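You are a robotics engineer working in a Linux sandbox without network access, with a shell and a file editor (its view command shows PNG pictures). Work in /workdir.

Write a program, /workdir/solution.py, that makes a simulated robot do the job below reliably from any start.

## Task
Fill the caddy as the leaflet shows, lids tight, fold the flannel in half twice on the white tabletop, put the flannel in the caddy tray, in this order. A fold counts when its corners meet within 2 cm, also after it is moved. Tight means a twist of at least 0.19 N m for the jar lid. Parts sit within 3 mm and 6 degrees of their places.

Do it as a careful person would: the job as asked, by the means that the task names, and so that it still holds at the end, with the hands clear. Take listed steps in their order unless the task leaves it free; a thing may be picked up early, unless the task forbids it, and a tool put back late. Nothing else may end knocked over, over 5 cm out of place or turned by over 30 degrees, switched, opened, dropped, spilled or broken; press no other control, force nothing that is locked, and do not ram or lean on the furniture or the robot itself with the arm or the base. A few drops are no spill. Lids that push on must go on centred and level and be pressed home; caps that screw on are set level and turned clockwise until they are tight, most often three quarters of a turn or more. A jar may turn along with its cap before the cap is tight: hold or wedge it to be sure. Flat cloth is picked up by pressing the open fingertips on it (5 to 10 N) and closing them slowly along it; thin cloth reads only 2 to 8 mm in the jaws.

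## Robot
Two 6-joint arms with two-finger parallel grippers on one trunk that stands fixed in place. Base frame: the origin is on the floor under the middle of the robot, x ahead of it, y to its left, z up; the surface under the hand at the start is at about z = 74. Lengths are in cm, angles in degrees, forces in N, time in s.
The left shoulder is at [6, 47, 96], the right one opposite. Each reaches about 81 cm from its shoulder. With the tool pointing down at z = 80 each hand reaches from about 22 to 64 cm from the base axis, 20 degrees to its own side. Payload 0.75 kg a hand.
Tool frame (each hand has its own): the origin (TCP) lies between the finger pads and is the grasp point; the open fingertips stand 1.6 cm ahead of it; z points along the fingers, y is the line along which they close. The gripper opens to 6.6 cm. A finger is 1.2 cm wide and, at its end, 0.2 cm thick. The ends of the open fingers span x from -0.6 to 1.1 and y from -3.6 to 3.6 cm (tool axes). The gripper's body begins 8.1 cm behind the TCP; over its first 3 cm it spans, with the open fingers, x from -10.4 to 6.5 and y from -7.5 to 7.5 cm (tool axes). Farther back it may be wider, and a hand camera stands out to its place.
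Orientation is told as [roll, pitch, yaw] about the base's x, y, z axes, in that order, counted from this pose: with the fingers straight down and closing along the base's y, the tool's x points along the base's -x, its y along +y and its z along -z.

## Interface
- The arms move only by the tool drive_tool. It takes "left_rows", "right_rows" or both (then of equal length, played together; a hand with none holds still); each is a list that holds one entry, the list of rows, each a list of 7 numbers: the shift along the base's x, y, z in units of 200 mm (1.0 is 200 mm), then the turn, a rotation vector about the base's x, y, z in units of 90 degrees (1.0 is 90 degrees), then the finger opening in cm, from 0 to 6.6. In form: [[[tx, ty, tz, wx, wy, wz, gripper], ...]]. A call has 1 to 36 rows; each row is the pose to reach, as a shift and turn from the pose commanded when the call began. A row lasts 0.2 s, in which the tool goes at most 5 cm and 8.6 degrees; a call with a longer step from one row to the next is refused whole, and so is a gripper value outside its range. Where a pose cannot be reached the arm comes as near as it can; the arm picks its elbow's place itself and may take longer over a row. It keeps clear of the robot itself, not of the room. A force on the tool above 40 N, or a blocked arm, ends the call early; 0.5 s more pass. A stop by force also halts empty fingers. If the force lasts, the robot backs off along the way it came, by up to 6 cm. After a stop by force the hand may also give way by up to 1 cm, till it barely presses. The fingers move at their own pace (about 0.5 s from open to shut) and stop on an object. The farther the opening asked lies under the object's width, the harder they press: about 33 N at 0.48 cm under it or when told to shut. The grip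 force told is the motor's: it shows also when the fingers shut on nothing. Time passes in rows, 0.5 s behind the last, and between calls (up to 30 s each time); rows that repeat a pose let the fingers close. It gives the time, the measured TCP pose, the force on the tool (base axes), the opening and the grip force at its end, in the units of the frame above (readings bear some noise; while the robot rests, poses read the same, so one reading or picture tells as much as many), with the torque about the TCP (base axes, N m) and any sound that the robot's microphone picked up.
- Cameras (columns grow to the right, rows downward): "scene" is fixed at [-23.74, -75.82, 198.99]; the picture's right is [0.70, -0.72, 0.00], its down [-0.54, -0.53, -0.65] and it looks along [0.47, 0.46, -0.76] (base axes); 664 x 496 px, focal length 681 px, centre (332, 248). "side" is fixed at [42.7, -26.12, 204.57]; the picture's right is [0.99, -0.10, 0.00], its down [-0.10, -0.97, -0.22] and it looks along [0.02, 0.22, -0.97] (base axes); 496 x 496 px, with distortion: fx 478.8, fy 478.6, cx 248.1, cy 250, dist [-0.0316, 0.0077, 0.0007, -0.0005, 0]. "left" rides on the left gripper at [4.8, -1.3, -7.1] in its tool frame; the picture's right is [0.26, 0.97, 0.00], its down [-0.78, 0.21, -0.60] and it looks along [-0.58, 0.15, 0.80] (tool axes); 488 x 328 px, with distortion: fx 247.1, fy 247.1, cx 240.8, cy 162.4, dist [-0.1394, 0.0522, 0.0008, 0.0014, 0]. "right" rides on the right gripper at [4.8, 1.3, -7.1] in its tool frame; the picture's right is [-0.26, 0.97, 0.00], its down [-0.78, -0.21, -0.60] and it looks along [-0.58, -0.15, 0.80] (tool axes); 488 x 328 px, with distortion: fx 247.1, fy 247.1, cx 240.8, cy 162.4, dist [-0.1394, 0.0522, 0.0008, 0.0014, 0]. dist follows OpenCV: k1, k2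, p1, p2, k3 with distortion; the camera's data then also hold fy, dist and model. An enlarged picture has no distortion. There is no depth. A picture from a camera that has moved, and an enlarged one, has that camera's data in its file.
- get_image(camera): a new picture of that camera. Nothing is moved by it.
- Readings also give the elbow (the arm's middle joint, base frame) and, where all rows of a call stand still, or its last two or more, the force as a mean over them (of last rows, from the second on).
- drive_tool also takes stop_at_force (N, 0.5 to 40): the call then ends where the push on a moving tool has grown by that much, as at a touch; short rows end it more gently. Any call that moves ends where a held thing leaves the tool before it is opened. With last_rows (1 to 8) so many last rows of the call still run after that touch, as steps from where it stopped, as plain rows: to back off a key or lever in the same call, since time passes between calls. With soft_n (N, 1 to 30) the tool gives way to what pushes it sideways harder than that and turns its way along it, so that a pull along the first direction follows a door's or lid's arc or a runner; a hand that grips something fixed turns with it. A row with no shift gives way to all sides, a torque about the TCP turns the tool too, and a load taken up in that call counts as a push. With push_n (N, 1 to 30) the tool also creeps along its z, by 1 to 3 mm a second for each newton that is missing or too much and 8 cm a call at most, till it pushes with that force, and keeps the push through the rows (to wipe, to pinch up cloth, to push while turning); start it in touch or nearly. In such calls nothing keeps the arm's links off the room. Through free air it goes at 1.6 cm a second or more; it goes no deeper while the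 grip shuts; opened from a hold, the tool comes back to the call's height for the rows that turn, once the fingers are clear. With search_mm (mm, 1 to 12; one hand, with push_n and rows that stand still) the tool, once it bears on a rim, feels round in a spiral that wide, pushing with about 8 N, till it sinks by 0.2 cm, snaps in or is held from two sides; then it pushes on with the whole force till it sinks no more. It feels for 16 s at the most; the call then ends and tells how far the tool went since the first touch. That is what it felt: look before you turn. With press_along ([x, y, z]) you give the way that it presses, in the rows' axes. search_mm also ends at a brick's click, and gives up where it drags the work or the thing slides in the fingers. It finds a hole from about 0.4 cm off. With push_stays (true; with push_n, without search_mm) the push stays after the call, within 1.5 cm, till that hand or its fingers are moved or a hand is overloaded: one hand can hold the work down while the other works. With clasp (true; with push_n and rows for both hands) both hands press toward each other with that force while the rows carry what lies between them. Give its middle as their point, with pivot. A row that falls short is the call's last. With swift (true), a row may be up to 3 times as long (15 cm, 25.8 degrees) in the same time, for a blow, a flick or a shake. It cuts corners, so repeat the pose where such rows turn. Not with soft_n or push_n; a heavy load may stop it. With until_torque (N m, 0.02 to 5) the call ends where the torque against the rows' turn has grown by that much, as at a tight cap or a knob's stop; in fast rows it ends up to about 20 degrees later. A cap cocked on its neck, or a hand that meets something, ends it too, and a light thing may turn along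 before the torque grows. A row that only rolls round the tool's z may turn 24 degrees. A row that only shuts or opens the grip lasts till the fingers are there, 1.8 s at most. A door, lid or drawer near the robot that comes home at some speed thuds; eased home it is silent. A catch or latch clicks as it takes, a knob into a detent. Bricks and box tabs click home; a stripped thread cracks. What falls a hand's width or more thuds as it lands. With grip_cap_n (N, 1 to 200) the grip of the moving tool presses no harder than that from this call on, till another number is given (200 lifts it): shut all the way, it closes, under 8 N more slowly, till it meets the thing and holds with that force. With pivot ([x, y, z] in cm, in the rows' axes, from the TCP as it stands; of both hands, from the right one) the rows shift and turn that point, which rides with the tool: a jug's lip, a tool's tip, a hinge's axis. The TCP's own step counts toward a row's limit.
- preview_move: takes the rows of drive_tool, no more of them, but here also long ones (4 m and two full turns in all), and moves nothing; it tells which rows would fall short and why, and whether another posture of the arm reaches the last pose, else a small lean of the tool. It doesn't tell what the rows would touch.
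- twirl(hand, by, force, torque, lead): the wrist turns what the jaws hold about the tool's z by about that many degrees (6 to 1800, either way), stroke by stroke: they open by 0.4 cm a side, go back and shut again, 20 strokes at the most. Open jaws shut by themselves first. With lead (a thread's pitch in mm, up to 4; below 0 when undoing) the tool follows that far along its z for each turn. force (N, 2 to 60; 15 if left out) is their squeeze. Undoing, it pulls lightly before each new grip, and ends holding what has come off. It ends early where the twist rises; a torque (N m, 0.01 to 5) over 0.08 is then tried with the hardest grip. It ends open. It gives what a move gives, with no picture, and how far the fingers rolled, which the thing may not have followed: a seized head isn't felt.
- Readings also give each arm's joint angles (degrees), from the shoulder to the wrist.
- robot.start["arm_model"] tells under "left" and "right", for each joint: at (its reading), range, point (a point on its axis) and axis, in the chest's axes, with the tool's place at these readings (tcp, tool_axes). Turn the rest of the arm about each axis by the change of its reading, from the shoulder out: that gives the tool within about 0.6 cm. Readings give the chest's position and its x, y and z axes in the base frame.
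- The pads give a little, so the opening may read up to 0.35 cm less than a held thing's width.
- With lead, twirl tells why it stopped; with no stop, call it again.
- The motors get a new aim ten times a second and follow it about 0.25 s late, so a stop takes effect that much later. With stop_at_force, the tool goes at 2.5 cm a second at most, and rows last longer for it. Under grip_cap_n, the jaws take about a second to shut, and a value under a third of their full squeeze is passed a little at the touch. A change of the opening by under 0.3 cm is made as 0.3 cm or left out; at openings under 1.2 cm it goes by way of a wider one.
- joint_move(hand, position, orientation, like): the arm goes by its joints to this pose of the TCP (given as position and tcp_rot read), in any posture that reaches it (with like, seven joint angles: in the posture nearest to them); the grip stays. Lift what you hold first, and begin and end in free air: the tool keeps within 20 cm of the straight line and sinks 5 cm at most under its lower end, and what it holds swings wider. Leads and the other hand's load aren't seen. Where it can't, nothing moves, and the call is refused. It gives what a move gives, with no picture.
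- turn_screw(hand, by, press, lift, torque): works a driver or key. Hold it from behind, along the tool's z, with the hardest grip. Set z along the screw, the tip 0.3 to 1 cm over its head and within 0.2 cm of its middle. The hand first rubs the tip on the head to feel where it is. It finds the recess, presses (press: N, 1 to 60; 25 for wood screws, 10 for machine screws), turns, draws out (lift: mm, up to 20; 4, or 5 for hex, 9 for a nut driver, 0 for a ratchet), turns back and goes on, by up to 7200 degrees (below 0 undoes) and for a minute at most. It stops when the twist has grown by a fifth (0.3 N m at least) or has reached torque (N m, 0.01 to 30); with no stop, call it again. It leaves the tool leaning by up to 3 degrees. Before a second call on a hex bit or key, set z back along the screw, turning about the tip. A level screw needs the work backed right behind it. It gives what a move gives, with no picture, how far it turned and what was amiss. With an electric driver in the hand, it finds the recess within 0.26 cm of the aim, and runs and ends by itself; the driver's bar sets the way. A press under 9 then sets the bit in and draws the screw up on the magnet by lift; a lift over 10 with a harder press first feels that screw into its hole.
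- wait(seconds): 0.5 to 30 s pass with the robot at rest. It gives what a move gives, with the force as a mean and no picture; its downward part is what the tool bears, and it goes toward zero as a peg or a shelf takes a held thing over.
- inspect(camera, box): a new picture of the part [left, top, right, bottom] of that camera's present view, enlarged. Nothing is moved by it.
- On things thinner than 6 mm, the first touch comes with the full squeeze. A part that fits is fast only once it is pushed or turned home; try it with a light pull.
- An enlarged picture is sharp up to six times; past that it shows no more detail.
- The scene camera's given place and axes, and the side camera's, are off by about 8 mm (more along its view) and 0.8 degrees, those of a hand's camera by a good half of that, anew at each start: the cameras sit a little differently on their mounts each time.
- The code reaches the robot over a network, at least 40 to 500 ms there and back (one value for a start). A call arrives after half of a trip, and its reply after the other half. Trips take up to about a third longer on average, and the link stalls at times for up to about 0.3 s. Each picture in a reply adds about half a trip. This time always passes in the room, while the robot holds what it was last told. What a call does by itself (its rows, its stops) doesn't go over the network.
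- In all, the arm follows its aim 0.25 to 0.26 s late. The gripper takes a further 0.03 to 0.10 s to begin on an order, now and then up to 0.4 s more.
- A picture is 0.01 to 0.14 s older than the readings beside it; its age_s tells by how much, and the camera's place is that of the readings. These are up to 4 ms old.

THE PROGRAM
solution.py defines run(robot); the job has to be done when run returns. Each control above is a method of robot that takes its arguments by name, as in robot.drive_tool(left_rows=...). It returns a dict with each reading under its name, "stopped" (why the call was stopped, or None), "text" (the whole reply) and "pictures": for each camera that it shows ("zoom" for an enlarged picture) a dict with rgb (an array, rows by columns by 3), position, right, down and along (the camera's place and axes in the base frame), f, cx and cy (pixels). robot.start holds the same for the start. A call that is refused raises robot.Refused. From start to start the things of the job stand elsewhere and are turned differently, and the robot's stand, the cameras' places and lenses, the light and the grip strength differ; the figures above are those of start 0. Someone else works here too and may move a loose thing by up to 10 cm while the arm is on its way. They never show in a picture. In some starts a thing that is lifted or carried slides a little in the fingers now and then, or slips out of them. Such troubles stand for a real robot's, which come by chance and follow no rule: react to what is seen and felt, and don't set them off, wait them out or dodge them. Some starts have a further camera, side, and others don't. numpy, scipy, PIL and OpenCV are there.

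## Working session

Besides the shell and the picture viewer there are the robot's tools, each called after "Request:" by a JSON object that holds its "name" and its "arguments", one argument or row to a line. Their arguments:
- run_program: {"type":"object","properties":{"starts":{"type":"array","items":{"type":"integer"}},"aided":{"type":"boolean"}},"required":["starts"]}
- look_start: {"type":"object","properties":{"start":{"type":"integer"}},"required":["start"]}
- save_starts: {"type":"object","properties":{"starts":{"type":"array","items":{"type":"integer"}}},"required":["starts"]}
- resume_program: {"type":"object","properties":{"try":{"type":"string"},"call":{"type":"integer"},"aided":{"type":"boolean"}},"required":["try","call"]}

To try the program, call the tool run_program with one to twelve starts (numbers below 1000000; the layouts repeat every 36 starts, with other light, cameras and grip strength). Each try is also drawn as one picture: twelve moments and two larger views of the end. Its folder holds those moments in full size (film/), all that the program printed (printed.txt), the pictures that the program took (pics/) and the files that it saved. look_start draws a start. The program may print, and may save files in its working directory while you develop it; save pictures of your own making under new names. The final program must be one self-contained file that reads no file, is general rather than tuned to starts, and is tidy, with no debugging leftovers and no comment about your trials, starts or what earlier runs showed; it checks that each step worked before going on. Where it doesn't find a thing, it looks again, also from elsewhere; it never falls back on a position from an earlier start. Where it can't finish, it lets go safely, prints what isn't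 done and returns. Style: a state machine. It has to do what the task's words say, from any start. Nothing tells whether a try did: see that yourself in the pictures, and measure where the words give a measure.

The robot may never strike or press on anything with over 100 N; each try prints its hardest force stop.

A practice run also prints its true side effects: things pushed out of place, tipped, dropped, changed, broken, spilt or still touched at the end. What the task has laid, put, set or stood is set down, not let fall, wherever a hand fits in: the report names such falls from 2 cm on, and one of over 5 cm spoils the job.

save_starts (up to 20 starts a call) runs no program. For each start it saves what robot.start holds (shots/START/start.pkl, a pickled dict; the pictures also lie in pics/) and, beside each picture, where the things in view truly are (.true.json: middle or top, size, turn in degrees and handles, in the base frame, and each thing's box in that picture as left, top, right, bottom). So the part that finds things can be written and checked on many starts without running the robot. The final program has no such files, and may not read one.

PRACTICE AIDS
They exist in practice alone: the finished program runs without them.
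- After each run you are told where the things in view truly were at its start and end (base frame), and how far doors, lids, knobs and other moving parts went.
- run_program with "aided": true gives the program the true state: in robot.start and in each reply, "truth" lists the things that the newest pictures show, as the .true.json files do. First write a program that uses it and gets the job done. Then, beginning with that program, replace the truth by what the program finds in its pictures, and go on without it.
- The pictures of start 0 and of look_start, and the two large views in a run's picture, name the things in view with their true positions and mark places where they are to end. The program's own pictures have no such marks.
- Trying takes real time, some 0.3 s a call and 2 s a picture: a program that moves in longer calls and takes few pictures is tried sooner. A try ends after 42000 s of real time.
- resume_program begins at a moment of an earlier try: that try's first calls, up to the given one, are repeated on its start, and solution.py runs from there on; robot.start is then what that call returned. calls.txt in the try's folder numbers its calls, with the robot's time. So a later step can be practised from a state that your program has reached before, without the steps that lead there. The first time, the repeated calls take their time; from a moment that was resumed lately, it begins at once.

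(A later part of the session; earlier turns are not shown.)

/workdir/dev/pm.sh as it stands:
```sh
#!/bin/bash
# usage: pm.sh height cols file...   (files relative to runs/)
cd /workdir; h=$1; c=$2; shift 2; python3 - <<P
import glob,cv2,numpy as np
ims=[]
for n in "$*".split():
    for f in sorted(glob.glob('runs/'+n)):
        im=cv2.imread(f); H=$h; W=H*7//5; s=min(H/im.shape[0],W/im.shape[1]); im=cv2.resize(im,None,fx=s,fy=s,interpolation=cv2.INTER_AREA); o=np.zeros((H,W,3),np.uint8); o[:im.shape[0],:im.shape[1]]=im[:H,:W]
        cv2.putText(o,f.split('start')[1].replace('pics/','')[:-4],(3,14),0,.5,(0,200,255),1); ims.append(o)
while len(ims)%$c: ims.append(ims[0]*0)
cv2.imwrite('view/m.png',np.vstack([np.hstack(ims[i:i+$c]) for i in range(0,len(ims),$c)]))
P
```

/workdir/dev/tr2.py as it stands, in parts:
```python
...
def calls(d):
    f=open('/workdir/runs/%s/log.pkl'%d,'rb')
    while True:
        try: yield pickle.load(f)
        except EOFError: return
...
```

```bash
cd /workdir && ls runs/201_start10109 runs/201_start10109/pics | head -30; ls runs/201_start10109/pics | wc -l; sed -n '70,130p' runs/201_start10109/calls.txt | cut -c1-150; cat src/50_bench.py src/55_scout.py
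```

```text
runs/201_start10109:
calls.txt
film
film.png
pics
printed.txt
solution.py

runs/201_start10109/pics:
000_left.json
000_left.png
000_right.json
000_right.png
000_scene.json
000_scene.png
000_side.json
000_side.png
002_right.json
002_right.png
006_right.json
006_right.png
009_right.json
009_right.png
011_right.json
011_right.png
014_right.json
014_right.png
018_right.json
018_right.png
021_right.json
198
70 150.5 s drive_tool
71 152.3 s drive_tool
72 154.4 s drive_tool
73 158.3 s drive_tool
74 162.1 s drive_tool
75 162.4 s get_image
76 166.4 s drive_tool
77 166.7 s inspect
78 168.1 s drive_tool
79 169.8 s drive_tool
80 171.3 s drive_tool
81 172.9 s drive_tool
82 174.3 s drive_tool
83 175.8 s drive_tool
84 176.1 s get_image
85 179.2 s drive_tool
86 182.1 s drive_tool
87 182.4 s get_image
88 188.1 s drive_tool
89 188.4 s get_image
90 195.8 s drive_tool
91 198.2 s drive_tool
92 198.6 s get_image
93 204.2 s drive_tool
94 204.6 s get_image
95 209.6 s drive_tool
96 210.1 s get_image
97 214.9 s drive_tool
98 215.3 s get_image
99 220.2 s drive_tool
100 220.5 s get_image
101 225.4 s drive_tool
102 225.8 s get_image
103 231.3 s drive_tool
104 231.6 s get_image
105 237.7 s drive_tool
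106 238.0 s get_image
107 243.8 s drive_tool
108 244.3 s get_image
109 249.7 s drive_tool
110 250.0 s get_image
111 255.5 s drive_tool
112 255.9 s get_image
113 261.6 s drive_tool
114 262.0 s get_image
115 267.2 s drive_tool
116 267.5 s get_image
117 274.5 s drive_tool
118 277.8 s drive_tool
119 278.1 s get_image
120 283.6 s drive_tool
121 283.9 s get_image
122 289.0 s drive_tool
123 289.5 s get_image
124 294.2 s drive_tool
125 294.6 s get_image
126 299.5 s drive_tool
127 299.8 s get_image
128 304.8 s drive_tool
129 305.3 s get_image
130 310.9 s drive_tool
# ---------------------------------------------------------------- what stands where

# Where each part's foot belongs, in the caddy's frame.
SEATS = {part: np.array([*HOLES[hole][:2], HOLE_FLOOR + rise]) for part, hole, rise in (
    (JAR, "jar", 0.0), (SIEVE, "jar", 0.4), (LID, "jar", 4.5), (BOTTLE, "bottle", 0.0),
    (CAP, "bottle", 7.7), (LOUPE, "loupe", 0.0), (BRUSH, "brush", 0.0))}
CADDY_RIM = with_height(rectangle(CADDY_HALF, 30)[0], CADDY_TOP)

# The gripper's rail, bracket, camera and wrist as boxes (tool axes): least and most x, half width, back and front z.
HAND_BOXES = ((-3.5, 3.5, 7.5, -12.0, -8.1), (-10.4, 0.0, 3.5, -14.0, -8.1), (2.5, 6.8, 3.7, -11.0, -6.0),
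              (-4.0, 4.0, 4.0, -24.0, -8.1))
HAND_CORNERS = np.array([(x, side * y, z) for x, y, z in (
    (-10.4, 4, -8.1), (-10.4, 3, -14), (6.8, 4, -6), (-3, 7.5, -8.1), (3, 7.5, -8.1), (0, 4, 1.6)) for side in (-1, 1)])


def box_points(boxes, count):
    return np.array([point for low, high, half, back, front in boxes for point in itertools.product(
        np.linspace(low, high, count), np.linspace(-half, half, count + 1), np.linspace(back, front, count))])


HAND_SKIN = box_points(HAND_BOXES, 4)

# What the robot keeps off its own platform and waist joints: rail, bracket, camera, open fingers and wrist.
GUARDED = box_points(((-1.1, 1.1, 6.7, -12.2, -7.6), (-10.4, 0.0, 3.5, -13.0, -9.3), (2.5, 4.8, 1.0, -11.0, -7.4),
                      (-1.1, 1.5, 4.8, -8.0, -1.8), (-3.0, 3.0, 3.0, -24.0, -9.0)), 6)
PLATFORM_EDGE, PLATFORM_TOP, WAIST_RADIUS = 19.4, 84.6, 10.0


def hand_gap(points, width):
    """How far the hand, open that wide, stays from points given in its own frame."""
    x, y, z = points[:, 0], np.abs(points[:, 1]), points[:, 2]
    low, high, thick = (np.interp(-z, -FINGER[:, 0], FINGER[:, k]) for k in (1, 2, 3))
    boxes = ((low, high, width / 2 + thick, -8.1, FINGER[0, 0]), *HAND_BOXES)
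    return min(np.max([a - x, x - b, y - half, back - z, z - front], axis=0).min(initial=9.0)
               for a, b, half, back, front in boxes)


class Bench:
    """The parts' places, and a map of where the tabletop is bare or covered by the flannel.

    The part that is astray, after a step went wrong, may also lie on its side or in the tray.
    """

    STEP = 0.4

    def __init__(self, eyes):
        self.eyes = eyes
        self.loose = {}
        self.seated = []
        self.astray = None
        self.grid = table_grid(self.STEP)
        self.bare = np.zeros(self.grid.shape[:2], bool)
        self.cloth = np.zeros(self.grid.shape[:2], bool)
        self.sharpness = np.zeros(self.grid.shape[:2])
        self.far = np.array([58.0, 63.0])

    def seat(self, part):
        return carry(self.eyes.caddy, SEATS[part])

    def standing(self, but=()):
        """Each known part with the place of its foot."""
        places = {**self.loose, **{part: self.seat(part) for part in self.seated}}
        return {part: place for part, place in places.items() if part not in but}

    def hide_parts(self, view, but=()):
        for part, place in self.standing(but).items():
            view.hide(part.outline + place)

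    def caddy_rim(self):
        return carry(self.eyes.caddy, CADDY_RIM)

    def obstacles(self, but=(), caddy=True):
        return np.vstack([self.caddy_rim() if caddy else np.zeros((0, 3))]
                         + [part.skin + place for part, place in self.standing(but).items()])

    def room_gap(self, pose):
        """How far the hand stays inside the space above the things; far below zero if it meets the robot."""
        x, y, z = carry(pose, HAND_CORNERS).T
        guarded = carry(pose, GUARDED)
        gap = min((guarded[:, ::2] - (PLATFORM_EDGE, PLATFORM_TOP)).max(1).min(),
                  *(length((guarded - arm.kin.shoulder)[:, :2]).min() - WAIST_RADIUS for arm in self.eyes.rig.arms))
        far = self.far[0] if self.eyes.caddy is None else max(self.far[0], self.caddy_rim()[:, 0].max() + 1.0)
        return -9.0 if gap < 0 else min((far + 0.3 * (z - TABLE_Z) - x).min() + 1.0, (self.far[1] - y).min() + 1.0,
                                        gap + 0.9)

    def chart(self, view):
        """Enter what a picture shows of the tabletop, where it shows it best."""
        uv = view.project(self.grid)
        sight = self.grid - view.eye
        sharpness = ((sample(view.clear, uv) > 0.99) * (unit(sight) @ view.pose[:3, 2] > 0.6)
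                     * np.abs(sight[..., 2]) / length(sight) ** 2)
        better = sharpness > self.sharpness
        self.bare[better] = sample(view.material("table"), uv)[better] > 0.5
        self.cloth[better] = sample(view.material("purple"), uv)[better] > 0.5
        self.sharpness[better] = sharpness[better]

    def cloth_under(self, part):
        """The flannel's middle if the part's foot reaches onto the flannel as charted, else None."""
        count, labels, stats, _ = cv2.connectedComponentsWithStats(self.cloth.astype(np.uint8))
        if count < 2:
            return None
        box = cv2.minAreaRect(self.grid[labels == 1 + stats[1:, cv2.CC_STAT_AREA].argmax(), :2].astype(np.float32))
        inside = cv2.pointPolygonTest(cv2.boxPoints(box), self.loose[part][:2].tolist(), True)
        dbg('UNDER', part.name, -inside - part.radius)  #dbg
        return at_height(box[0], TABLE_Z) if inside > -part.radius - self.STEP else None

    def candidates(self, view, part):
        """Fits of a loose part wherever the picture shows its colour, the best first."""
        blobs = colour_blobs(view, part) + (colour_blobs(view, part, "white") if part is self.astray is JAR else [])
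        places = [self.under(place) for place in blobs
                  if self.may_be_at(part, place) and angle_between(view.eye - place, UP) < 52]
        doubt = 1.0 + part.top / 5
        fits = [fit_standing(view, part, place, doubt) for place in places[:8]]
        if part is self.astray:
            fits += [fit_lying(view, part, place, doubt, way)
                     for place in places[:4] for way in np.radians(np.arange(0, 360, 20))]
        return sorted((fit for fit in fits if self.may_be_at(part, fit.pose[:3, 3])), key=merit, reverse=True)

    def detect(self, view, part):
        return next((fit for fit in self.candidates(view, part) if convinces(fit, part)), None)

    def in_tray(self, points):
        return bool(np.abs(carry(inverse(self.eyes.caddy), points)[..., :2] - TRAY_MIDDLE).max() < TRAY_HALF + 0.3)

    def under(self, place):
        return at_height(place, TABLE_Z + CADDY_FLOOR * self.in_tray(place))

    def may_be_at(self, part, place):
        if np.all(np.abs(carry(inverse(self.eyes.caddy), place)[:2]) < CADDY_HALF):
            return part is self.astray and self.in_tray(place)
        return 18.0 < place[0] < 72.0 and -45.0 < place[1] < 68.0

    def put(self, part, place):
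        self.loose[part] = self.under(place)
        self.far = np.maximum(self.far, place[:2] + [part.radius + 2.0, 3.6])

    def free_spots(self, part):
        """Places where the part could stand within both hands' reach, the handiest first."""
        size = 2 * math.ceil((part.radius + 0.6) / self.STEP) + 1
        disc = cv2.getStructuringElement(cv2.MORPH_ELLIPSE, (size, size))
        bare = cv2.morphologyEx(self.bare.astype(np.uint8), cv2.MORPH_CLOSE, np.ones((3, 3), np.uint8))
        on_bare, on_top = (cv2.erode(mask, disc)[::3, ::3] > 0 for mask in (bare, bare | self.cloth))
        spots = self.grid[::3, ::3]
        reach = np.max([length((spots - arm.kin.shoulder)[..., :2]) for arm in self.eyes.rig.arms], axis=0)
        cost = np.maximum(reach, 54.0) + 0.05 * reach + 12.0 * ~on_bare + np.maximum(26.0 - spots[..., 0], 0)
        for other, place in self.standing([part]).items():
            cost += 3.0 * np.maximum(5.0 + other.radius + part.radius / 2 - length((spots - place)[..., :2]), 0)
        off_caddy = (np.abs(carry(inverse(self.eyes.caddy), spots)[..., :2]) - CADDY_HALF).max(-1)
        usable = on_top & (reach < 64.0) & (off_caddy > part.radius + 2.5)
        return spots[usable][np.argsort(cost[usable])]
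# ---------------------------------------------------------------- looking for things

class Scout:
    """Moves the cameras about to calibrate the arms and to find caddy and parts."""

    TRAVEL_Z = TABLE_Z + 14.5

    def __init__(self, rig, eyes, bench):
        self.rig, self.eyes, self.bench = rig, eyes, bench

    def travel(self, arm, goal, level=TRAVEL_Z, grip=None, pace=4.0):
        """Go to a pose, passing over the things with the TCP no lower than that level."""
        ends = [arm.drawn_in(shifted(pose, max(level - pose[2, 3], 0) * UP)) for pose in (arm.pose, goal)]
        goals = ends[:1] * bool(arm.place[2] < level - 0.5) + ends[1:] + [goal] * bool(goal[2, 3] < level)
        self.rig.move(arm, *goals, pace=pace, grip=grip)

    def park(self, arm):
        """Take a hand out of the other one's way."""
        place = np.array([30.0, 42.0, 102.0] if arm is self.rig.left else [28.0, -50.0, 102.0])
        if length(arm.place - place) > 3 and arm.place[1] * np.sign(place[1]) < 32:
            self.travel(arm, frame(hand_rotation(arm.bearing(place)), place), pace=4.5)

    def hover(self, arm, x, y, height):
        """Bring the camera as near above a point of the table as the arm gets; False if it cannot."""
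        yaw = math.radians(-15 if arm is self.rig.left else 15)
        target = np.array([x, y, TABLE_Z])
        for lean in np.radians([0, 10, 20, 30, 40]):
            pose = aim_camera(arm, hand_rotation(yaw, lean, arm.bearing(target)), target, height + 8.0, 0.36)
            if arm.reaches(pose, 36) and self.bench.room_gap(pose) > 0:
                if abs(y) < 25 or y * arm.kin.shoulder[1] < 0:
                    self.park(self.rig.other(arm))
                self.travel(arm, pose, pace=4.5)
                return True
        return False

    def overlook(self, arm, x, y, height=28.0):
        return self.eyes.look(arm.side) if self.hover(arm, x, y, height) else None

    def update(self, view, best):
        """Enter the parts that the picture shows better than best ({part: merit}) tells."""
        for part in PARTS:
            fit = None if part in self.bench.seated else self.bench.detect(view, part)
            if fit and merit(fit) > best.get(part, 0):
                best[part] = merit(fit)
                self.bench.put(part, carry(fit.pose, part.middle))

    def survey(self, wanted=PARTS):
        """Look over the table until the wanted parts are found, and chart it anew."""
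        left, right = self.rig.arms
        self.bench.sharpness[:] = 0
        best = {}
        lookouts = [(right, 27, -5), (right, 42, -5), (left, 27, 18), (left, 30, 42), (left, 41, 36), (left, 53, 33),
                    (left, 50, 50), (left, 36, 54), (left, 24, 34), (left, 48, 18), (left, 60, 42), (right, 28, -25),
                    (right, 54, -15)]
        for count, (arm, x, y) in enumerate(lookouts):
            if count >= 6 and all(part in best for part in wanted):
                break
            view = self.overlook(arm, x, y)
            if view:
                self.bench.chart(view)
                self.update(view, best)
                dbg('survey', arm.side, x, y, {p.name: round(m, 1) for p, m in best.items()})  #dbg
        missing = [part.name for part in wanted if part not in best]
        if missing:
            raise Trouble("not found: " + ", ".join(missing))

    def locate(self, arm, part):
        """Look from above where the part was last seen; failing that, everywhere."""
        best = {}
        view = self.overlook(arm, *self.bench.loose[part][:2], 20.0) if part in self.bench.loose else None
        if view:
            self.update(view, best)
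        if part not in best:
            self.survey([part])

    def toppled(self, part):
        """The part's pose if an enlarged picture from above shows it on its side, else None."""
        place = self.bench.loose[part]
        arm = min(self.rig.arms, key=lambda arm: length(place - arm.kin.shoulder))
        if not self.hover(arm, *place[:2], 14.0):
            raise Trouble(f"the {part.name} is out of reach")
        view = self.eyes.look(arm.side, place + part.radius * UP, part.top / 2 + 4.5)
        fits = self.bench.candidates(view, part)
        dbg('EXAMINE', part.name, fits and (fits[0].pose[:3, 2], round(fits[0].support, 2), fits[0].count))  #dbg
        tell(self.rig.robot, self.eyes, NAME[part])  #dbg
        show('examine', view, part, fits[0].pose if fits else frame(None, place))  #dbg
        if not fits or is_upright(fits[0].pose) or fits[0].support < 0.5:
            return None
        self.bench.put(part, carry(fits[0].pose, part.middle))
        return fits[0].pose

    def caddy_view(self, view, guess, least=35):
        """Take the caddy's stand from a picture, if that many of its edges pin it down near the guess."""
        last, self.eyes.caddy = self.eyes.caddy, guess
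        self.bench.hide_parts(view)
        fit = sight_caddy(view, guess, 4.0)
        dbg('caddy_view', fit.support, fit.count, table_values(fit.pose), fit.spread[[0, 1, 5]])  #dbg
        seen = (fit.support > 0.6 and fit.count > least and fit.spread[:2].max() < 0.6
                and angle_between(fit.pose[:3, 2], UP) < 7)
        self.eyes.caddy = table_pose(*table_values(fit.pose)) if seen else last
        return seen

    def caddy_unmoved(self, view):
        self.bench.hide_parts(view)
        fit = sight_caddy(view, self.eyes.caddy, 1.0)
        dbg('unmoved', fit.support, fit.count, fit.pose[:3, 3] - self.eyes.caddy[:3, 3])  #dbg
        return fit.support > 0.7 and fit.count > 12 and length(fit.pose[:2, 3] - self.eyes.caddy[:2, 3]) < 2.0

    def find_caddy(self, look=None, least=90, aside=0.0):
        """Search for the caddy anywhere on the right hand's side of the table, aiming that far to its right."""
        arm, last = self.rig.right, self.eyes.caddy
        near = [] if last is None else [tuple(last[:2, 3])]
        for x, y in near + [(42, -28), (50, -22), (36, -36), (52, -36), (34, -18)]:
            if self.hover(arm, x, y - aside, 32.0):
                view = look() if look else self.eyes.look(arm.side)
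                if self.caddy_view(view, search_caddy(view, last), least):
                    return
        raise Trouble("the caddy is not in sight")

    def calibrate(self):
        """Show the caddy to each hand's camera from many sides, and fit the arms to the pictures."""
        self.eyes.sightings = []
        self.find_caddy()
        for arm in (self.rig.right, self.rig.left):
            self.park(self.rig.other(arm))
            for pose in calibration_poses(arm, self.eyes.caddy, 8):
                self.rig.move(arm, pose, pace=4.5)
                radius, doubt = (26.0, 9.0) if self.eyes.count(arm) < 2 else (21.0, 5.0)
                view = self.eyes.look(arm.side, carry(self.eyes.caddy, 2 * UP), radius)
                self.eyes.note(arm, arm.q.copy(), view, doubt)
            self.eyes.reconcile()
            if self.eyes.count(arm) < 6 or self.eyes.count(self.rig.right) < 6:
                raise Trouble("the pictures of the caddy do not agree")
```

View /workdir/runs/201_start10109/film.png

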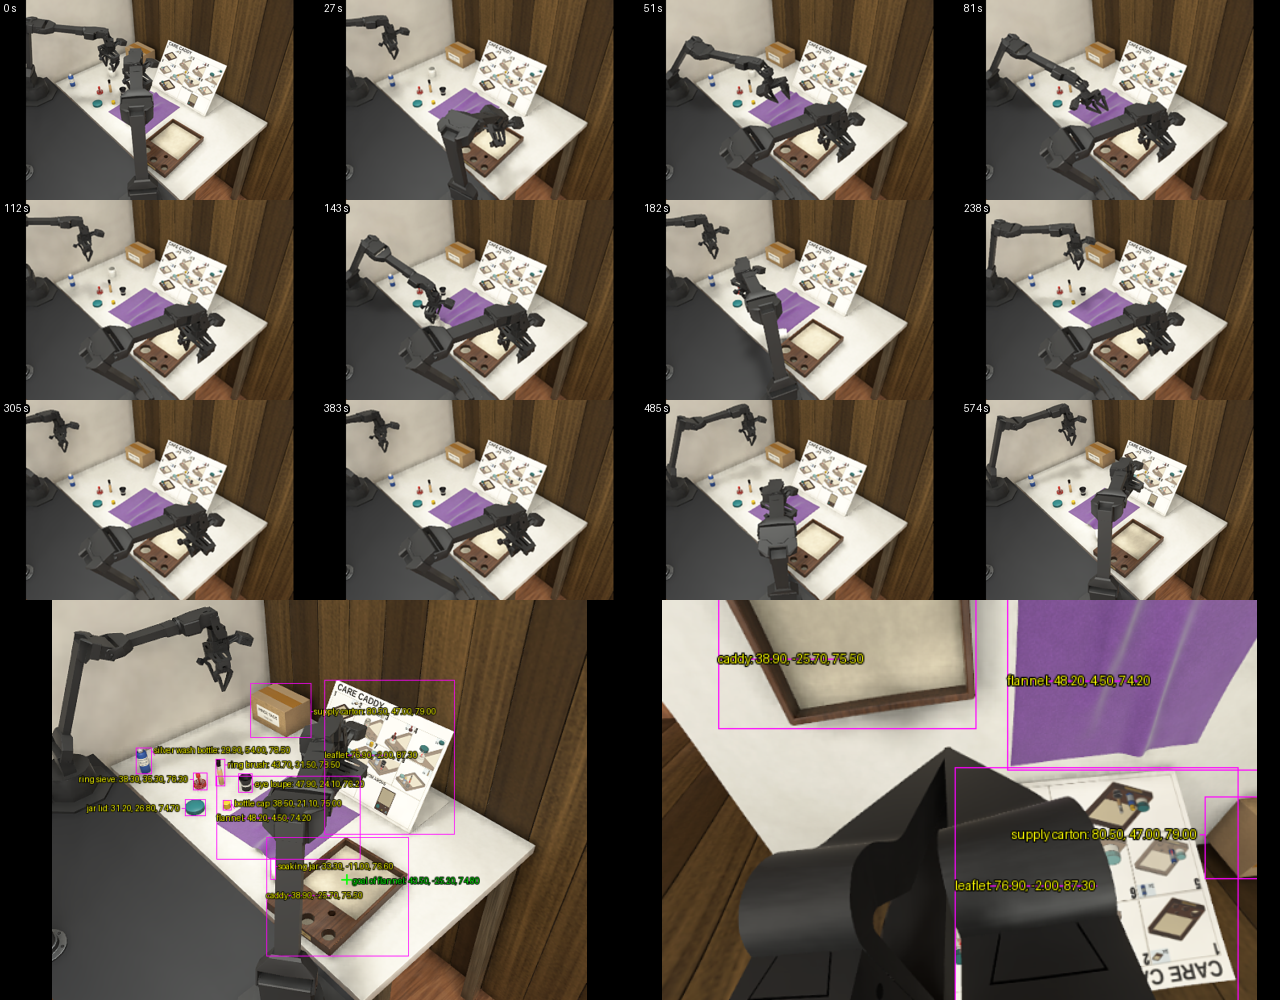

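```bash
cd /workdir && ls runs/201_start10109/pics/*.png | sed -n '28,50p' | xargs -n1 basename | tr '\n' ' '; dev/pm.sh 328 3 201_start10109/pics/084_right.png 201_start10109/pics/085_right.png 201_start10109/pics/087_right.png 201_start10109/pics/089_right.png 201_start10109/pics/112_right.png 201_start10109/pics/114_right.png 2>&1 | tail -2; sed -n 60,160p src/37_parts.py
```

```text
070_left.png 073_zoom.png 083_left.png 087_left.png 097_right.png 099_zoom.png 107_right.png 111_right.png 113_right.png 117_left.png 119_left.png 122_left.png 124_left.png 126_left.png 129_left.png 131_left.png 134_left.png 136_left.png 138_right.png 141_right.png 143_right.png 145_right.png 149_left.png            ~~~~~~~~~~~~~~~^^^^^^^^^^^^^^^^^^^^^^^^^^^^^^^^^^^^^^^
ValueError: need at least one array to concatenate
                for side in (-1, 1) if abs(cosine) < 1 else ():
                    out = toward(heading(eye) + side * math.acos(cosine))
                    ends = out * self.radii[k - 1:k + 1, None] + UP * self.heights[k - 1:k + 1, None]
                    line = np.linspace(*ends, round(3 * length(ends[1] - ends[0])) + 3)[1:-1]
                    points.append(line)
                    along.append(np.tile(unit(ends[1] - ends[0]), (len(line), 1)))
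        return np.vstack(points), np.vstack(along)

    def edges(self, view, pose, lowest=0.0):
        """The part's edges, from that height up, that this camera can see."""
        eye = carry(inverse(pose), view.eye)
        points, along = self.contours(eye)
        across, distance = unit(np.cross(along, points - eye)), length(points - eye)
        pixel = across * (distance / view.focal[0])[:, None]
        (inner, outer), further = ([self.first_hit(eye, points + side * step * pixel)[1] for side in (-1, 1)]
                                   for step in (0.2, 1.2))
        keep = (((self.first_hit(eye, points)[0] - 1) * distance > -0.1) & (inner != outer)
                & (inner == further[0]) & (outer == further[1]) & (inner != "?") & (outer != "?")
                & (points[:, 2] >= lowest))
        swap = inner == ""
        return Edges(points[keep], along[keep], np.where(swap[:, None], -across, across)[keep],
                     np.where(swap, outer, inner)[keep], np.where(swap, inner, outer)[keep])


JAR = Part("jar", "shade", 2.8, 5.2,
           (0, 0, "grey"), (2.52, 0, "grey"), (2.6, 0.1, "grey"), (2.6, 4.35, "white"), (2.42, 4.6, "grey"),
           (2.42, 5.6, "white"), (2.17, 5.6, "grey"), (2.17, 0.3, "grey"), (0, 0.3, None))
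SIEVE = Part("sieve", "red", 3.8, 1.36,
             (0, 0, "red"), (1.85, 0, "red"), (1.93, 1.4, "red"), (1.8, 1.47, "red"), (0.3, 0.3, "red"),
             (0.3, 3.45, "red"), (0.68, 3.45, "red"), (0.68, 4.6, "red"), (0.58, 4.7, "red"), (0, 4.7, None))
LID = Part("lid", "deep teal", 0.35, 5.6,
           (0, 0, "teal"), (2.8, 0, "teal"), (2.8, 1.4, "teal"), (2.7, 1.5, "teal"), (0, 1.5, None))
BOTTLE = Part("bottle", "deep blue", 4.6, 3.2,
              (0, 0, "blue"), (1.5, 0, "blue"), (1.6, 0.12, "blue"), (1.6, 2.9, None), (1.6, 5.9, "blue"),
              (1.6, 6.9, "blue"), (1.48, 7.25, "blue"), (1.15, 7.55, "blue"), (0.8, 7.6, "light"),
              (0.8, 8.3, "light"), (0.3, 8.3, "light"), (0.24, 9.0, "light"), (0, 9.0, None))
CAP = Part("cap", "deep yellow", 0.45, 2.2,
           (0, 0, "yellow"), (1.1, 0, "yellow"), (1.1, 1.78, "yellow"), (0.98, 1.9, "yellow"), (0, 1.9, None))
LOUPE = Part("loupe", "black", 3.2, 4.1,
             (0, 0, "slate"), (1.5, 0, "slate"), (1.5, 1.75, None), (1.5, 2.25, "slate"), (1.52, 2.4, "slate"),
             (2.05, 4.3, "slate"), (2.0, 4.4, "slate"), (1.85, 4.4, None), (0, 1.0, None))
BRUSH = Part("brush", "lit beech", 3.4, 1.6,
             (0, 0, "beech"), (0.7, 0, "beech"), (0.8, 0.15, "beech"), (0.8, 5.4, "beech"), (0.68, 5.85, None),
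             (0.66, 7.15, "black"), (0.82, 9.0, "black"), (0, 9.1, None))
PARTS = (JAR, SIEVE, LID, BOTTLE, CAP, LOUPE, BRUSH)


def colour_blobs(view, part, colour=None):
    """Places of patches that have the part's colour and about its size; stout cores first, then the largest."""
    mask = (view.material(colour or part.colour) * view.clear > 0.5).astype(np.uint8)
    span = max(3, round(0.8 * part.radius * view.focal[0] / max(view.eye[2] - TABLE_Z, 10.0)))
    whole, found = part.radius * (2 * part.top + math.pi * part.radius), []
    for patches in (cv2.morphologyEx(mask, cv2.MORPH_OPEN, cv2.getStructuringElement(cv2.MORPH_ELLIPSE, (span, span))),
                    cv2.morphologyEx(mask, cv2.MORPH_CLOSE, np.ones((3, 3), np.uint8))):
        _, _, stats, middles = cv2.connectedComponentsWithStats(patches)
        places = view.on_level(middles[1:], TABLE_Z + part.top / 2)
        areas = stats[1:, cv2.CC_STAT_AREA] * (length(places - view.eye) / view.focal[0]) ** 2
        found += [places[k] for k in np.argsort(-areas) if 0.02 * whole < areas[k] < 2.5 * whole
                  and all(length(places[k] - other) > 0.5 for other in found)]
    return found


def rough_fit(view, part, pose, doubt):
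    """The pose, slid by up to doubt cm to where it suits the picture best, and the reaches for a closer fit."""
    middle = carry(pose, part.middle)
    reach = view.focal[0] * doubt / length(middle - view.eye)
    if reach > 8:
        shift = best_shift(view, pose, part.edges(view, pose), reach)
        pose = shifted(pose, view.on_level(view.project(middle) + shift, middle[2]) - middle)
    return pose, [r for r in (12, 8, 5) if r < reach / 2] + [4, 3, 2]


def fit_standing(view, part, place, doubt, height_doubt=0.12):
    """Fit the upright part near a place that is off by up to doubt cm."""
    pose, reaches = rough_fit(view, part, frame(None, place), doubt)
    return fit_model([view], part.edges, lambda v: shifted(pose, v), [1.0, 1.0, height_doubt], reaches)


def fit_lying(view, part, place, doubt, way):
    """Fit the part on its side near a place, its top pointing roughly that way."""
    pose, reaches = rough_fit(view, part, frame(rot_z(way), place) @ part.lying, doubt)
    ground = pose @ inverse(part.lying)
    return fit_model([view], part.edges, lambda v: ground @ nudge([*v[:3], 0.0, *v[3:]]) @ part.lying,
                     [1.0, 1.0, 0.12, 1.5, 10.0], reaches[:1] + reaches)


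def is_upright(pose):
    return pose[2, 2] > 0.8


def convinces(fit, part, expected=False):
    """Whether enough of the part's edges were found; shadows easily pass for the white jar's."""
    support, count = (0.58, 60) if part is JAR else (0.42, 15)
    if not is_upright(fit.pose):
        support, count = 0.68, max(count, 30)
    return fit.support > (0.27 if expected else support) and fit.count >= count


def merit(fit):
    return fit.support * fit.count ** 0.5
```

```bash
cd /workdir && P=201_start10109/pics; dev/pm.sh 328 3 $P/107_right.png $P/111_right.png $P/113_right.png $P/138_right.png $P/141_right.png $P/099_zoom.png; cat runs/201_start10109/pics/111_right.json | head -c 600; echo; sed -n 1,135p src/30_view.py
```

```text
{"position": [17.77, -5.52, 108.12], "right": [0.0381, 0.9965, -0.0735], "down": [0.7888, 0.0152, 0.6145], "along": [0.6135, -0.0814, -0.7855], "f": 247.1, "cx": 240.8, "cy": 162.4, "fy": 247.1, "dist": [-0.1394, 0.0522, 0.0008, 0.0014, 0], "model": "radial", "age_s": 0.044}
# ---------------------------------------------------------------- pictures

# Ranges of log(red/green), log(blue/green), brightness and the two logs' sum, with the tabletop as white.
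ANY = (-9.0, 9.0)
MATERIALS = {
    "walnut": ((0.14, 0.65), (-0.60, -0.04), (0.08, 0.58)),
    "light": ((-0.15, 0.17), (-0.35, 0.15), (0.26, 9.0)),
    "felt": ((-0.15, 0.13), (-0.35, 0.15), ANY),
    "table": ((-0.14, 0.14), (-0.18, 0.16), (0.36, 9.0)),
    "white": ((-0.12, 0.12), (-0.12, 0.14), (0.50, 9.0)),
    "grey": ((-0.14, 0.14), (-0.16, 0.16), (0.18, 0.95)),
    "shade": ((-0.14, 0.14), (-0.16, 0.16), (0.20, 9.0)),
    "black": ((-0.30, 0.25), (-0.30, 0.35), (-9.0, 0.27)),
    "slate": ((-0.25, 0.13), (-0.12, 0.28), (-9.0, 0.40)),
    "teal": ((-9.0, -0.13), (-0.22, 0.30), ANY),
    "deep teal": ((-9.0, -0.40), (-0.22, 0.30), ANY),
    "blue": ((-9.0, 0.06), (0.12, 9.0), ANY),
    "deep blue": ((-9.0, -0.18), (0.38, 9.0), ANY),
    "red": ((0.55, 9.0), (-0.30, 0.25), ANY),
    "yellow": ((-0.05, 0.42), (-9.0, -0.27), (0.33, 9.0)),
    "deep yellow": ((-0.05, 0.55), (-9.0, -0.80), (0.25, 9.0)),
    "beech": ((0.09, 0.40), (-0.78, -0.16), (0.10, 9.0), (-9.0, 0.0)),
    "lit beech": ((0.10, 0.40), (-0.78, -0.24), (0.42, 9.0)),
    "purple": ((0.14, 0.80), (0.22, 1.10), ANY),
}


def given_pose(picture):
    u, _, v = np.linalg.svd(np.stack([picture["right"], picture["down"], picture["along"]], 1))
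    return frame(u @ v, picture["position"])


def sample(image, uv):
    """Bilinear lookup at pixel coordinates of any shape; zero outside the picture."""
    flat = np.asarray(uv, np.float32).reshape(-1, 2)
    grid = np.resize(flat, (len(flat) // 1024 + 1, 1024, 2)) if len(flat) else np.zeros((1, 1, 2), np.float32)
    values = cv2.remap(image, grid[..., 0], grid[..., 1], cv2.INTER_LINEAR)
    return values.reshape(-1, *image.shape[2:])[:len(flat)].reshape(uv.shape[:-1] + image.shape[2:])


def white_of(rgb):
    """The colour of the tabletop: the common colour among the bright, unclipped pixels."""
    pixels = cv2.GaussianBlur(rgb.astype(np.float32), (0, 0), 1.5)[::3, ::3].reshape(-1, 3)
    pixels = pixels[(pixels.max(1) < 245) & (pixels.min(1) > 10)]
    pixels = pixels[pixels.min(1) >= np.percentile(pixels.min(1), 88)]
    blueness = pixels[:, 2] / pixels[:, 0]
    return np.median((pixels / pixels[:, 1:2])[blueness >= np.percentile(blueness, 40)], axis=0)


def white_level(image):
    """How bright the tabletop is in a picture, or would be in one that the flannel fills."""
    red, green, blue = image[::3, ::3].reshape(-1, 3).T
    purple = (blue > 1.25 * green) & (red > 1.15 * green)
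    by_flannel = np.percentile(green[purple], 80) / 0.48 if purple.mean() > 0.4 else 0.0
    return float(max(np.percentile(green, 92), by_flannel, 100.0))


class View:
    """A white-balanced picture with its camera's lens and pose."""

    def __init__(self, picture, pose, white):
        self.pose = pose
        self.focal = np.array([picture["f"], picture.get("fy", picture["f"])])
        self.centre = np.array([picture["cx"], picture["cy"]]) - 0.5
        self.dist = np.array(picture.get("dist", np.zeros(5)), float)
        image = cv2.GaussianBlur(picture["rgb"].astype(np.float32), (0, 0), 0.7) / white.astype(np.float32)
        self.image = image / white_level(image)
        self.size = np.array(image.shape[1::-1])
        logs = np.log(cv2.GaussianBlur(self.image, (0, 0), 0.7) + 0.03)
        redness, blueness = logs[..., 0] - logs[..., 1], logs[..., 2] - logs[..., 1]
        self.features = (redness, blueness, self.image[..., 1], redness + blueness)
        self.clear = np.ones(image.shape[:2], np.float32)
        self.maps = {}

    @property
    def eye(self):
        return self.pose[:3, 3]

    def material(self, name):
        """For each pixel, how well (0 to 1) its colour fits the material."""
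        if name not in self.maps:
            fit = np.ones_like(self.clear)
            for feature, (low, high) in zip(self.features, MATERIALS[name]):
                fit *= np.clip(np.minimum(feature - low, high - feature) / 0.08 + 0.5, 0, 1)
            if name == "shade":
                fit *= np.clip(self.dimness() / 0.1 - 1.0, 0, 1)
            self.maps[name] = fit
        return self.maps[name]

    def dimness(self):
        """By what share each pixel is darker than the tabletop around it."""
        span = int(np.clip(7.0 * self.focal[0] / max(self.eye[2] - TABLE_Z, 5.0), 15, 250))
        green = self.image[..., 1]
        return 1 - green / (cv2.morphologyEx(green, cv2.MORPH_CLOSE, np.ones((span, span), np.uint8)) + 1e-3)

    def image_of(self, local):
        """Pixel coordinates of points given in the camera's own frame."""
        flat = local[..., :2] / np.maximum(local[..., 2:], 0.3)
        if self.dist.any():
            k1, k2, p1, p2, _ = self.dist
            x, y = flat[..., 0], flat[..., 1]
            r2 = np.minimum(x * x + y * y, 2.5)
            radial = 1 + r2 * (k1 + r2 * k2)
            flat = np.stack([x * radial + 2 * p1 * x * y + p2 * (r2 + 2 * x * x),
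                             y * radial + p1 * (r2 + 2 * y * y) + 2 * p2 * x * y], -1)
        return flat * self.focal + self.centre

    def project(self, points):
        return self.image_of(carry(inverse(self.pose), points))

    def rays(self, uv):
        """Unit directions, in the base frame, through pixels."""
        flat = ((np.asarray(uv, float) - self.centre) / self.focal).reshape(-1, 1, 2)
        if self.dist.any() and len(flat):
            flat = cv2.undistortPoints(flat, np.eye(3), self.dist)
        flat = flat.reshape(*np.shape(uv)[:-1], 2)
        return unit(np.concatenate([flat, np.ones_like(flat[..., :1])], -1) @ self.pose[:3, :3].T)

    def on_level(self, uv, z):
        rays = self.rays(uv)
        return self.eye + rays * ((z - self.eye[2]) / np.minimum(rays[..., 2:], -1e-3))

    def hide(self, points, margin=2):
        """Rule out the pixels covered by the convex hull of the points."""
        local = carry(inverse(self.pose), points)
        local = local[local[:, 2] > 0.5]
        if len(local) > 2:
            corners = local[cv2.convexHull((local[:, :2] / local[:, 2:]).astype(np.float32), returnPoints=False)[:, 0]]
            border = np.linspace(corners, np.roll(corners, -1, axis=0), 8, axis=1).reshape(-1, 3)
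            outline = np.round(np.clip(self.image_of(border), -3000, 3000)).astype(np.int32)
            cv2.fillPoly(self.clear, [outline], 0)
            cv2.polylines(self.clear, [outline], True, 0, 2 * margin)


# Points on a model's edges, the way each edge runs and faces, and the materials on its two sides.
```

View /workdir/view/m.png

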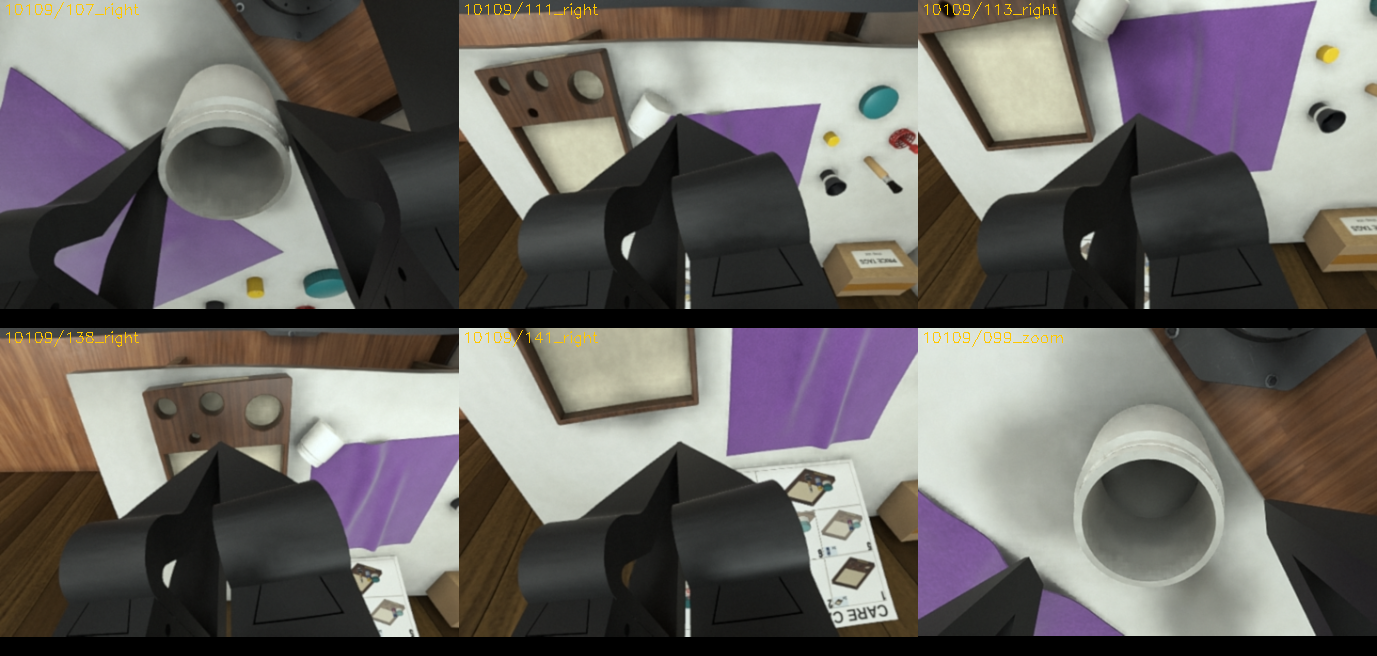

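```bash
cd /workdir && grep -n "stop" runs/201_start10106/calls.txt | head; python3 - <<'E'
L=[l.split() for l in open('/workdir/runs/201_start10106/calls.txt')]
t=[float(l[1]) for l in L]
print(' '.join('%s%s:%.1f'%(l[0],'' if l[3]=='drive_tool' else '*',b-a) for l,a,b in list(zip(L[1:],t,t[1:]))[150:345]))
E
sed -n 135,230p src/30_view.py
```

```text
152*:0.1 153:3.2 154*:0.1 155:1.0 156:0.9 157:1.2 158:1.9 159:1.0 160:1.2 161*:0.0 162:4.1 163*:0.0 164:1.3 165*:0.1 166:1.0 167:1.3 168:1.2 169:1.1 170:1.2 171:1.2 172:1.2 173:1.7 174:1.2 175:1.1 176:1.4 177:1.4 178:1.1 179:1.4 180:1.2 181:1.5 182:1.4 183:5.9 184:5.0 185:1.2 186:1.9 187:1.2 188:1.2 189:1.4 190:1.3 191:1.4 192:1.2 193:1.3 194:1.4 195:1.3 196:1.4 197:1.6 198:1.3 199:1.2 200:1.4 201:1.3 202:1.0 203:6.0 204:5.1 205:1.2 206:1.2 207:2.0 208:1.1 209:1.3 210:1.4 211:1.4 212:1.4 213:1.3 214:1.6 215:1.6 216:1.3 217:1.4 218:1.4 219:1.3 220:1.2 221:1.2 222:1.4 223:1.0 224:6.0 225:4.7 226:1.2 227:1.2 228:1.1 229:2.0 230:1.2 231:1.1 232:1.5 233:1.4 234:1.3 235:1.4 236:1.6 237:1.5 238:1.4 239:1.4 240:1.3 241:1.2 242:6.0 243:1.9 244:1.2 245:1.1 246:1.2 247:2.0 248:1.2 249:1.1 250:1.6 251:1.4 252:1.3 253:1.4 254:1.3 255:1.6 256:1.2 257:1.7 258:5.0 259:1.2 260:1.1 261:1.2 262:2.0 263:1.1 264:1.2 265:1.6 266:1.3 267:1.4 268:1.2 269:1.3 270:1.4 271:1.2 272:1.5 273:1.4 274:1.4 275:1.1 276:1.5 277:1.4 278:0.9 279:6.1 280:4.8 281:1.1 282:1.2 283:1.2 284:1.9 285:1.2 286:1.2 287:1.3 288:1.4 289:1.4 290:1.1 291:1.4 292:1.4 293:1.3 294:1.4 295:1.6 296:1.1 297:1.4 298:1.4 299:1.3 300:1.0 301:6.0 302:4.7 303:1.2 304:1.2 305:1.9 306:1.2 307:1.2 308:1.5 309:1.4 310:1.6 311:1.1 312:1.6 313:1.3 314:1.2 315:1.4 316:1.3 317:1.2 318:6.0 319:1.9 320:1.2 321:1.2 322:1.9 323:1.2 324:1.2 325:1.5 326:1.4 327:1.4 328:1.5 329:1.3 330:1.5 331:1.2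 332:1.2 333:1.7 334:5.4 335:1.2 336:1.1 337:2.0 338:1.2 339:1.1 340:1.4 341:1.4 342:1.3 343:1.4 344:1.4 345:1.3 346:1.4
# Points on a model's edges, the way each edge runs and faces, and the materials on its two sides.
Edges = namedtuple("Edges", "points along outward inner outer")
Matches = namedtuple("Matches", "view points targets normals expected")


def edge_pixels(view, pose, edges):
    """Where the edges lie in the picture, and their normals there."""
    uv, ahead, aside = (view.project(carry(pose, edges.points + step))
                        for step in (0, 0.02 * edges.along, 0.02 * edges.outward))
    normals = unit(ahead - uv)[:, ::-1] * [1, -1]
    return uv, normals * np.sign(((aside - uv) * normals).sum(1, keepdims=True))


def side_fit(view, names, others, uv):
    """How well the pixels fit each edge's material; for a background, how badly the other side's."""
    fit = np.ones(uv.shape[:-1], np.float32)
    for name, other in set(zip(names, others)):
        rows = (names == name) & (others == other)
        if name:
            fit[rows] = sample(view.material(name), uv[rows])
        elif other not in ("white", "grey"):
            fit[rows] = 1 - sample(view.material(other), uv[rows])
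    return fit * sample(view.clear, uv)


def match_edges(view, pose, edges, reach):
    """Search across each edge, up to reach pixels, for the change between its two materials."""
    uv, normals = edge_pixels(view, pose, edges)
    offsets = np.arange(-reach - 3, reach + 3.1, 0.5)
    line = uv[:, None] + offsets[:, None] * normals[:, None]
    colours = sample(view.image, line)
    change = length(colours[:, 8:-4] - colours[:, 4:-8])
    fit = (side_fit(view, edges.inner, edges.outer, line[:, :-12])
           * side_fit(view, edges.outer, edges.inner, line[:, 12:]))
    brighter = 1 * (edges.inner == "white") - 1 * (edges.outer == "white")
    fit *= (colours[:, 4:-8, 1] - colours[:, 8:-4, 1]) * brighter[:, None] >= 0
    offsets = offsets[6:-6]
    peaks = np.zeros(change.shape, bool)
    peaks[:, 1:-1] = (change[:, 1:-1] >= change[:, :-2]) & (change[:, 1:-1] > change[:, 2:])
    strength = change * fit * peaks
    score = (np.minimum(strength, 0.15) + 0.1 * strength) * np.exp(-0.5 * (offsets / reach) ** 2)
    rows, best = np.arange(len(uv)), np.clip(score.argmax(1), 1, len(offsets) - 2)
    a, b, c = (change[rows, best + k] for k in (-1, 0, 1))
    found = offsets[best] + 0.5 * np.clip(0.5 * (a - c) / np.minimum(a - 2 * b + c, -1e-6), -1, 1)
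    visible = sample(view.clear, line[:, len(line[0]) // 2 + np.array([-6, 6])]).min(1) > 0.9
    good = (strength[rows, best] > 0.035) & visible
    return Matches(view, edges.points[good], (uv + found[:, None] * normals)[good], normals[good],
                   int(visible.sum()))


def misses(matches, pose):
    """Distances, in pixels, from the model's edges to those found."""
    return ((matches.view.project(carry(pose, matches.points)) - matches.targets) * matches.normals).sum(1)


def best_shift(view, pose, edges, reach):
    """The shift in pixels, up to reach, at which the edges fit the picture best."""
    uv, normals = edge_pixels(view, pose, edges)
    steps = np.linspace(-reach, reach, 31)
    shifts = np.stack(np.meshgrid(steps, steps), -1).reshape(-1, 2)
    gap = max(3.0, reach / 10)
    inner = side_fit(view, edges.inner, edges.outer, (uv - gap * normals)[:, None] + shifts)
    outer = side_fit(view, edges.outer, edges.inner, (uv + gap * normals)[:, None] + shifts)
    step = length(np.subtract(*(sample(view.image, (uv + side * gap * normals)[:, None] + shifts) for side in (-1, 1))))
    return shifts[(inner * outer * np.minimum(step, 0.25)).sum(0).argmax()]


Fit = namedtuple("Fit", "pose values spread information support count")


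def fit_model(views, edges_of, pose_of, spread, reaches=(8, 5, 3, 2), values=None):
    """Fit a model's edges to pictures.

    pose_of(values) is the model's pose; each value is zero give or take its
    spread. support is the share of the edges in sight that were found in place.
    """
    spread = np.asarray(spread, float)
    values = np.zeros(len(spread)) if values is None else np.array(values, float)
    for reach in reaches:
        pose = pose_of(values)
        found = [match_edges(view, pose, edges_of(view, pose), reach) for view in views]
        width = max(0.6, reach / 4)
        for _ in range(4):
            miss, *moved = (np.concatenate([misses(m, pose_of(values + step)) for m in found])
                            for step in np.vstack([0 * spread, 1e-3 * np.eye(len(spread))]))
            slopes = (np.array(moved) - miss).T / 1e-3
            weights = 1 / (1 + (miss / width) ** 2) / (1.0 + width) ** 2
            information = slopes.T @ (slopes * weights[:, None])
            total = information + np.diag(spread ** -2.0)
            values = values - np.linalg.solve(total, slopes.T @ (weights * miss) + values / spread ** 2)
    count = int((np.abs(miss) < 1.2).sum())
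    return Fit(pose_of(values), values, np.sqrt(np.diag(np.linalg.inv(total))), information,
               count / max(1, sum(m.expected for m in found)), count)
```

```bash
cd /workdir && cat dev/tq52.py | cut -c1-260; cat dev/common.py | cut -c1-200 | head -20; sed -n 1,60p src/40_eyes.py; grep -l "soaking jar" runs/19[67]*/debug.txt; grep -h "EXAMINE jar" runs/*/debug.txt | head
```

```text
import sys,time; sys.path.insert(0,'/workdir/dev')
from tq19 import *
r,J=job_for('197_start10084'); B=J.bench; B.astray=JAR; ims=[]
for n,name,kw,e in r.log[83:99]:
    if name=='get_image':
        at(r,J,n); v=J.eyes.look(kw['camera']); C=B.candidates(v,JAR); t=np.array([40.1,4.7,74])
        T=max((fit_lying(v,JAR,t,2.1,w) for w in np.radians(np.arange(0,360,20))),key=merit)
        print(n,[b[:2].round().tolist() for b in colour_blobs(v,JAR)][:6],[(f.pose[:2,3].round().tolist(),is_upright(f.pose),round(f.support,2),f.count) for f in C if convinces(f,JAR)][:2],'true',round(T.support,2),T.count,T.pose[:2,2].round(1))
        im=(np.clip(v.image,0,1.1)**.8/1.08*255).astype(np.uint8)[:,:,::-1].copy()
        for p in v.project(carry(T.pose,JAR.edges(v,T.pose).points)): cv2.circle(im,tuple(int(round(x)) for x in p),0,(0,0,255),-1)
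        ims.append(im)
cv2.imwrite('/workdir/view/m.png',np.hstack(ims[:3]))
import json,glob,pickle,numpy as np,cv2
def truth(s):
    T={}
    for f in glob.glob(f'/workdir/shots/{s}/pics/*.true.json'):
        for t in json.load(open(f))['things']: T[t['name']]=t
    return T
def start(s): return pickle.load(open(f'/workdir/shots/{s}/start.pkl','rb'))

import os
def load(run):
    """returns dir, list of (n,name,kw,reply); each picture dict has 'file'"""
    d=sorted(glob.glob(f'/workdir/runs/{run}'))[0] if not str(run).startswith('/') else run
    L=[]
    with open(d+'/log.pkl','rb') as f:
        while True:
            try: L.append(pickle.load(f))
            except (EOFError,pickle.UnpicklingError): break
    files=sorted(glob.glob(d+'/pics/*.png'),key=lambda f:int(os.path.basename(f).split('_')[0]))
    by={}
    for f in files: by.setdefault(os.path.basename(f)[:-4].split('_')[1],[]).append(f)
# ---------------------------------------------------------------- cameras and calibration

# Sections of a finger from its tip backward: z, lowest and highest x, thickness along y (tool axes).
FINGER = np.array([(1.6, -0.6, 0.62, 0.25), (-3.2, -1.0, 1.65, 2.4), (-4.3, -1.5, 2.2, 3.4), (-6.4, -1.5, 2.2, 4.2)])


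def finger_points(width):
    """Corners of the fingers' convex pieces, in the tool frame."""
    return [np.array([(x, side * (width / 2 + y), z) for z, low, high, thick in FINGER[k:k + 2]
                      for x in (low, high) for y in (0, thick)])
            for side in (-1, 1) for k in range(len(FINGER) - 1)]


Sighting = namedtuple("Sighting", "arm q view relative weight")


class Eyes:
    """Takes pictures, and keeps arms, cameras and caddy in one common frame."""

    ARM_SPREAD = np.array([1.2, 0.5, 0.5, 2.5, 2.5, 2.5, 0.35, 0.35, 0.4, 0.35, 0.35, 0.35])

    def __init__(self, rig):
        self.rig = rig
        pictures = rig.robot.start["pictures"]
        self.arms = {arm.side: arm for arm in rig.arms}
        self.lenses = {name: View(picture, given_pose(picture), np.ones(3)) for name, picture in pictures.items()}
        self.white = {name: white_of(picture["rgb"]) for name, picture in pictures.items()}
        self.fixed = {name: given_pose(pictures[name]) for name in pictures if name not in self.arms}
        self.errors = np.zeros(24)
        self.sightings = []
        self.caddy = None

    def camera_pose(self, camera):
        arm = self.arms.get(camera)
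        return arm.pose @ arm.mount if arm else self.fixed[camera]

    def look(self, camera, at=None, radius=0.0):
        """A new picture; given a point and a radius, enlarged to show that ball."""
        box = None if at is None else self.box(camera, at, radius)
        if box:
            picture = self.rig.robot.inspect(camera=camera, box=box)["pictures"]["zoom"]
        else:
            picture = self.rig.robot.get_image(camera=camera)["pictures"][camera]
        arm = self.arms.get(camera)
        if arm:
            arm.q = arm.kin.backward(given_pose(picture) @ inverse(arm.given_mount))
        view = View(picture, self.camera_pose(camera), self.white[camera])
        if arm:
            for finger in finger_points(arm.width):
                view.hide(carry(arm.pose, finger))
        return view

    def box(self, camera, at, radius):
        lens = self.lenses[camera]
        local = carry(inverse(self.camera_pose(camera)), at)
        half = max(lens.focal[0] * radius / max(local[2], 1.0), lens.size[1] / 12)
        if half > 0.45 * lens.size[1]:
            return None
        middle = np.clip(lens.image_of(local), half, lens.size - half)
        return [int(v) for v in (*(middle - half), *(middle + half))]
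runs/196_start10083/debug.txt
runs/196_start10086/debug.txt
runs/197_start10084/debug.txt
runs/197_start10088/debug.txt
EXAMINE jar 17.16 None
EXAMINE jar 16.94 None
EXAMINE jar 16.93 None
EXAMINE jar 16.94 None
EXAMINE jar 17.97 (array([0., 0., 1.]), 0.8489583333333334, 163)
EXAMINE jar 36.5 None
EXAMINE jar 16.81 None
EXAMINE jar 28.77 None
EXAMINE jar (array([0., 0., 1.]), 0.62, 117)
EXAMINE jar (array([0., 0., 1.]), 0.84, 158)
```

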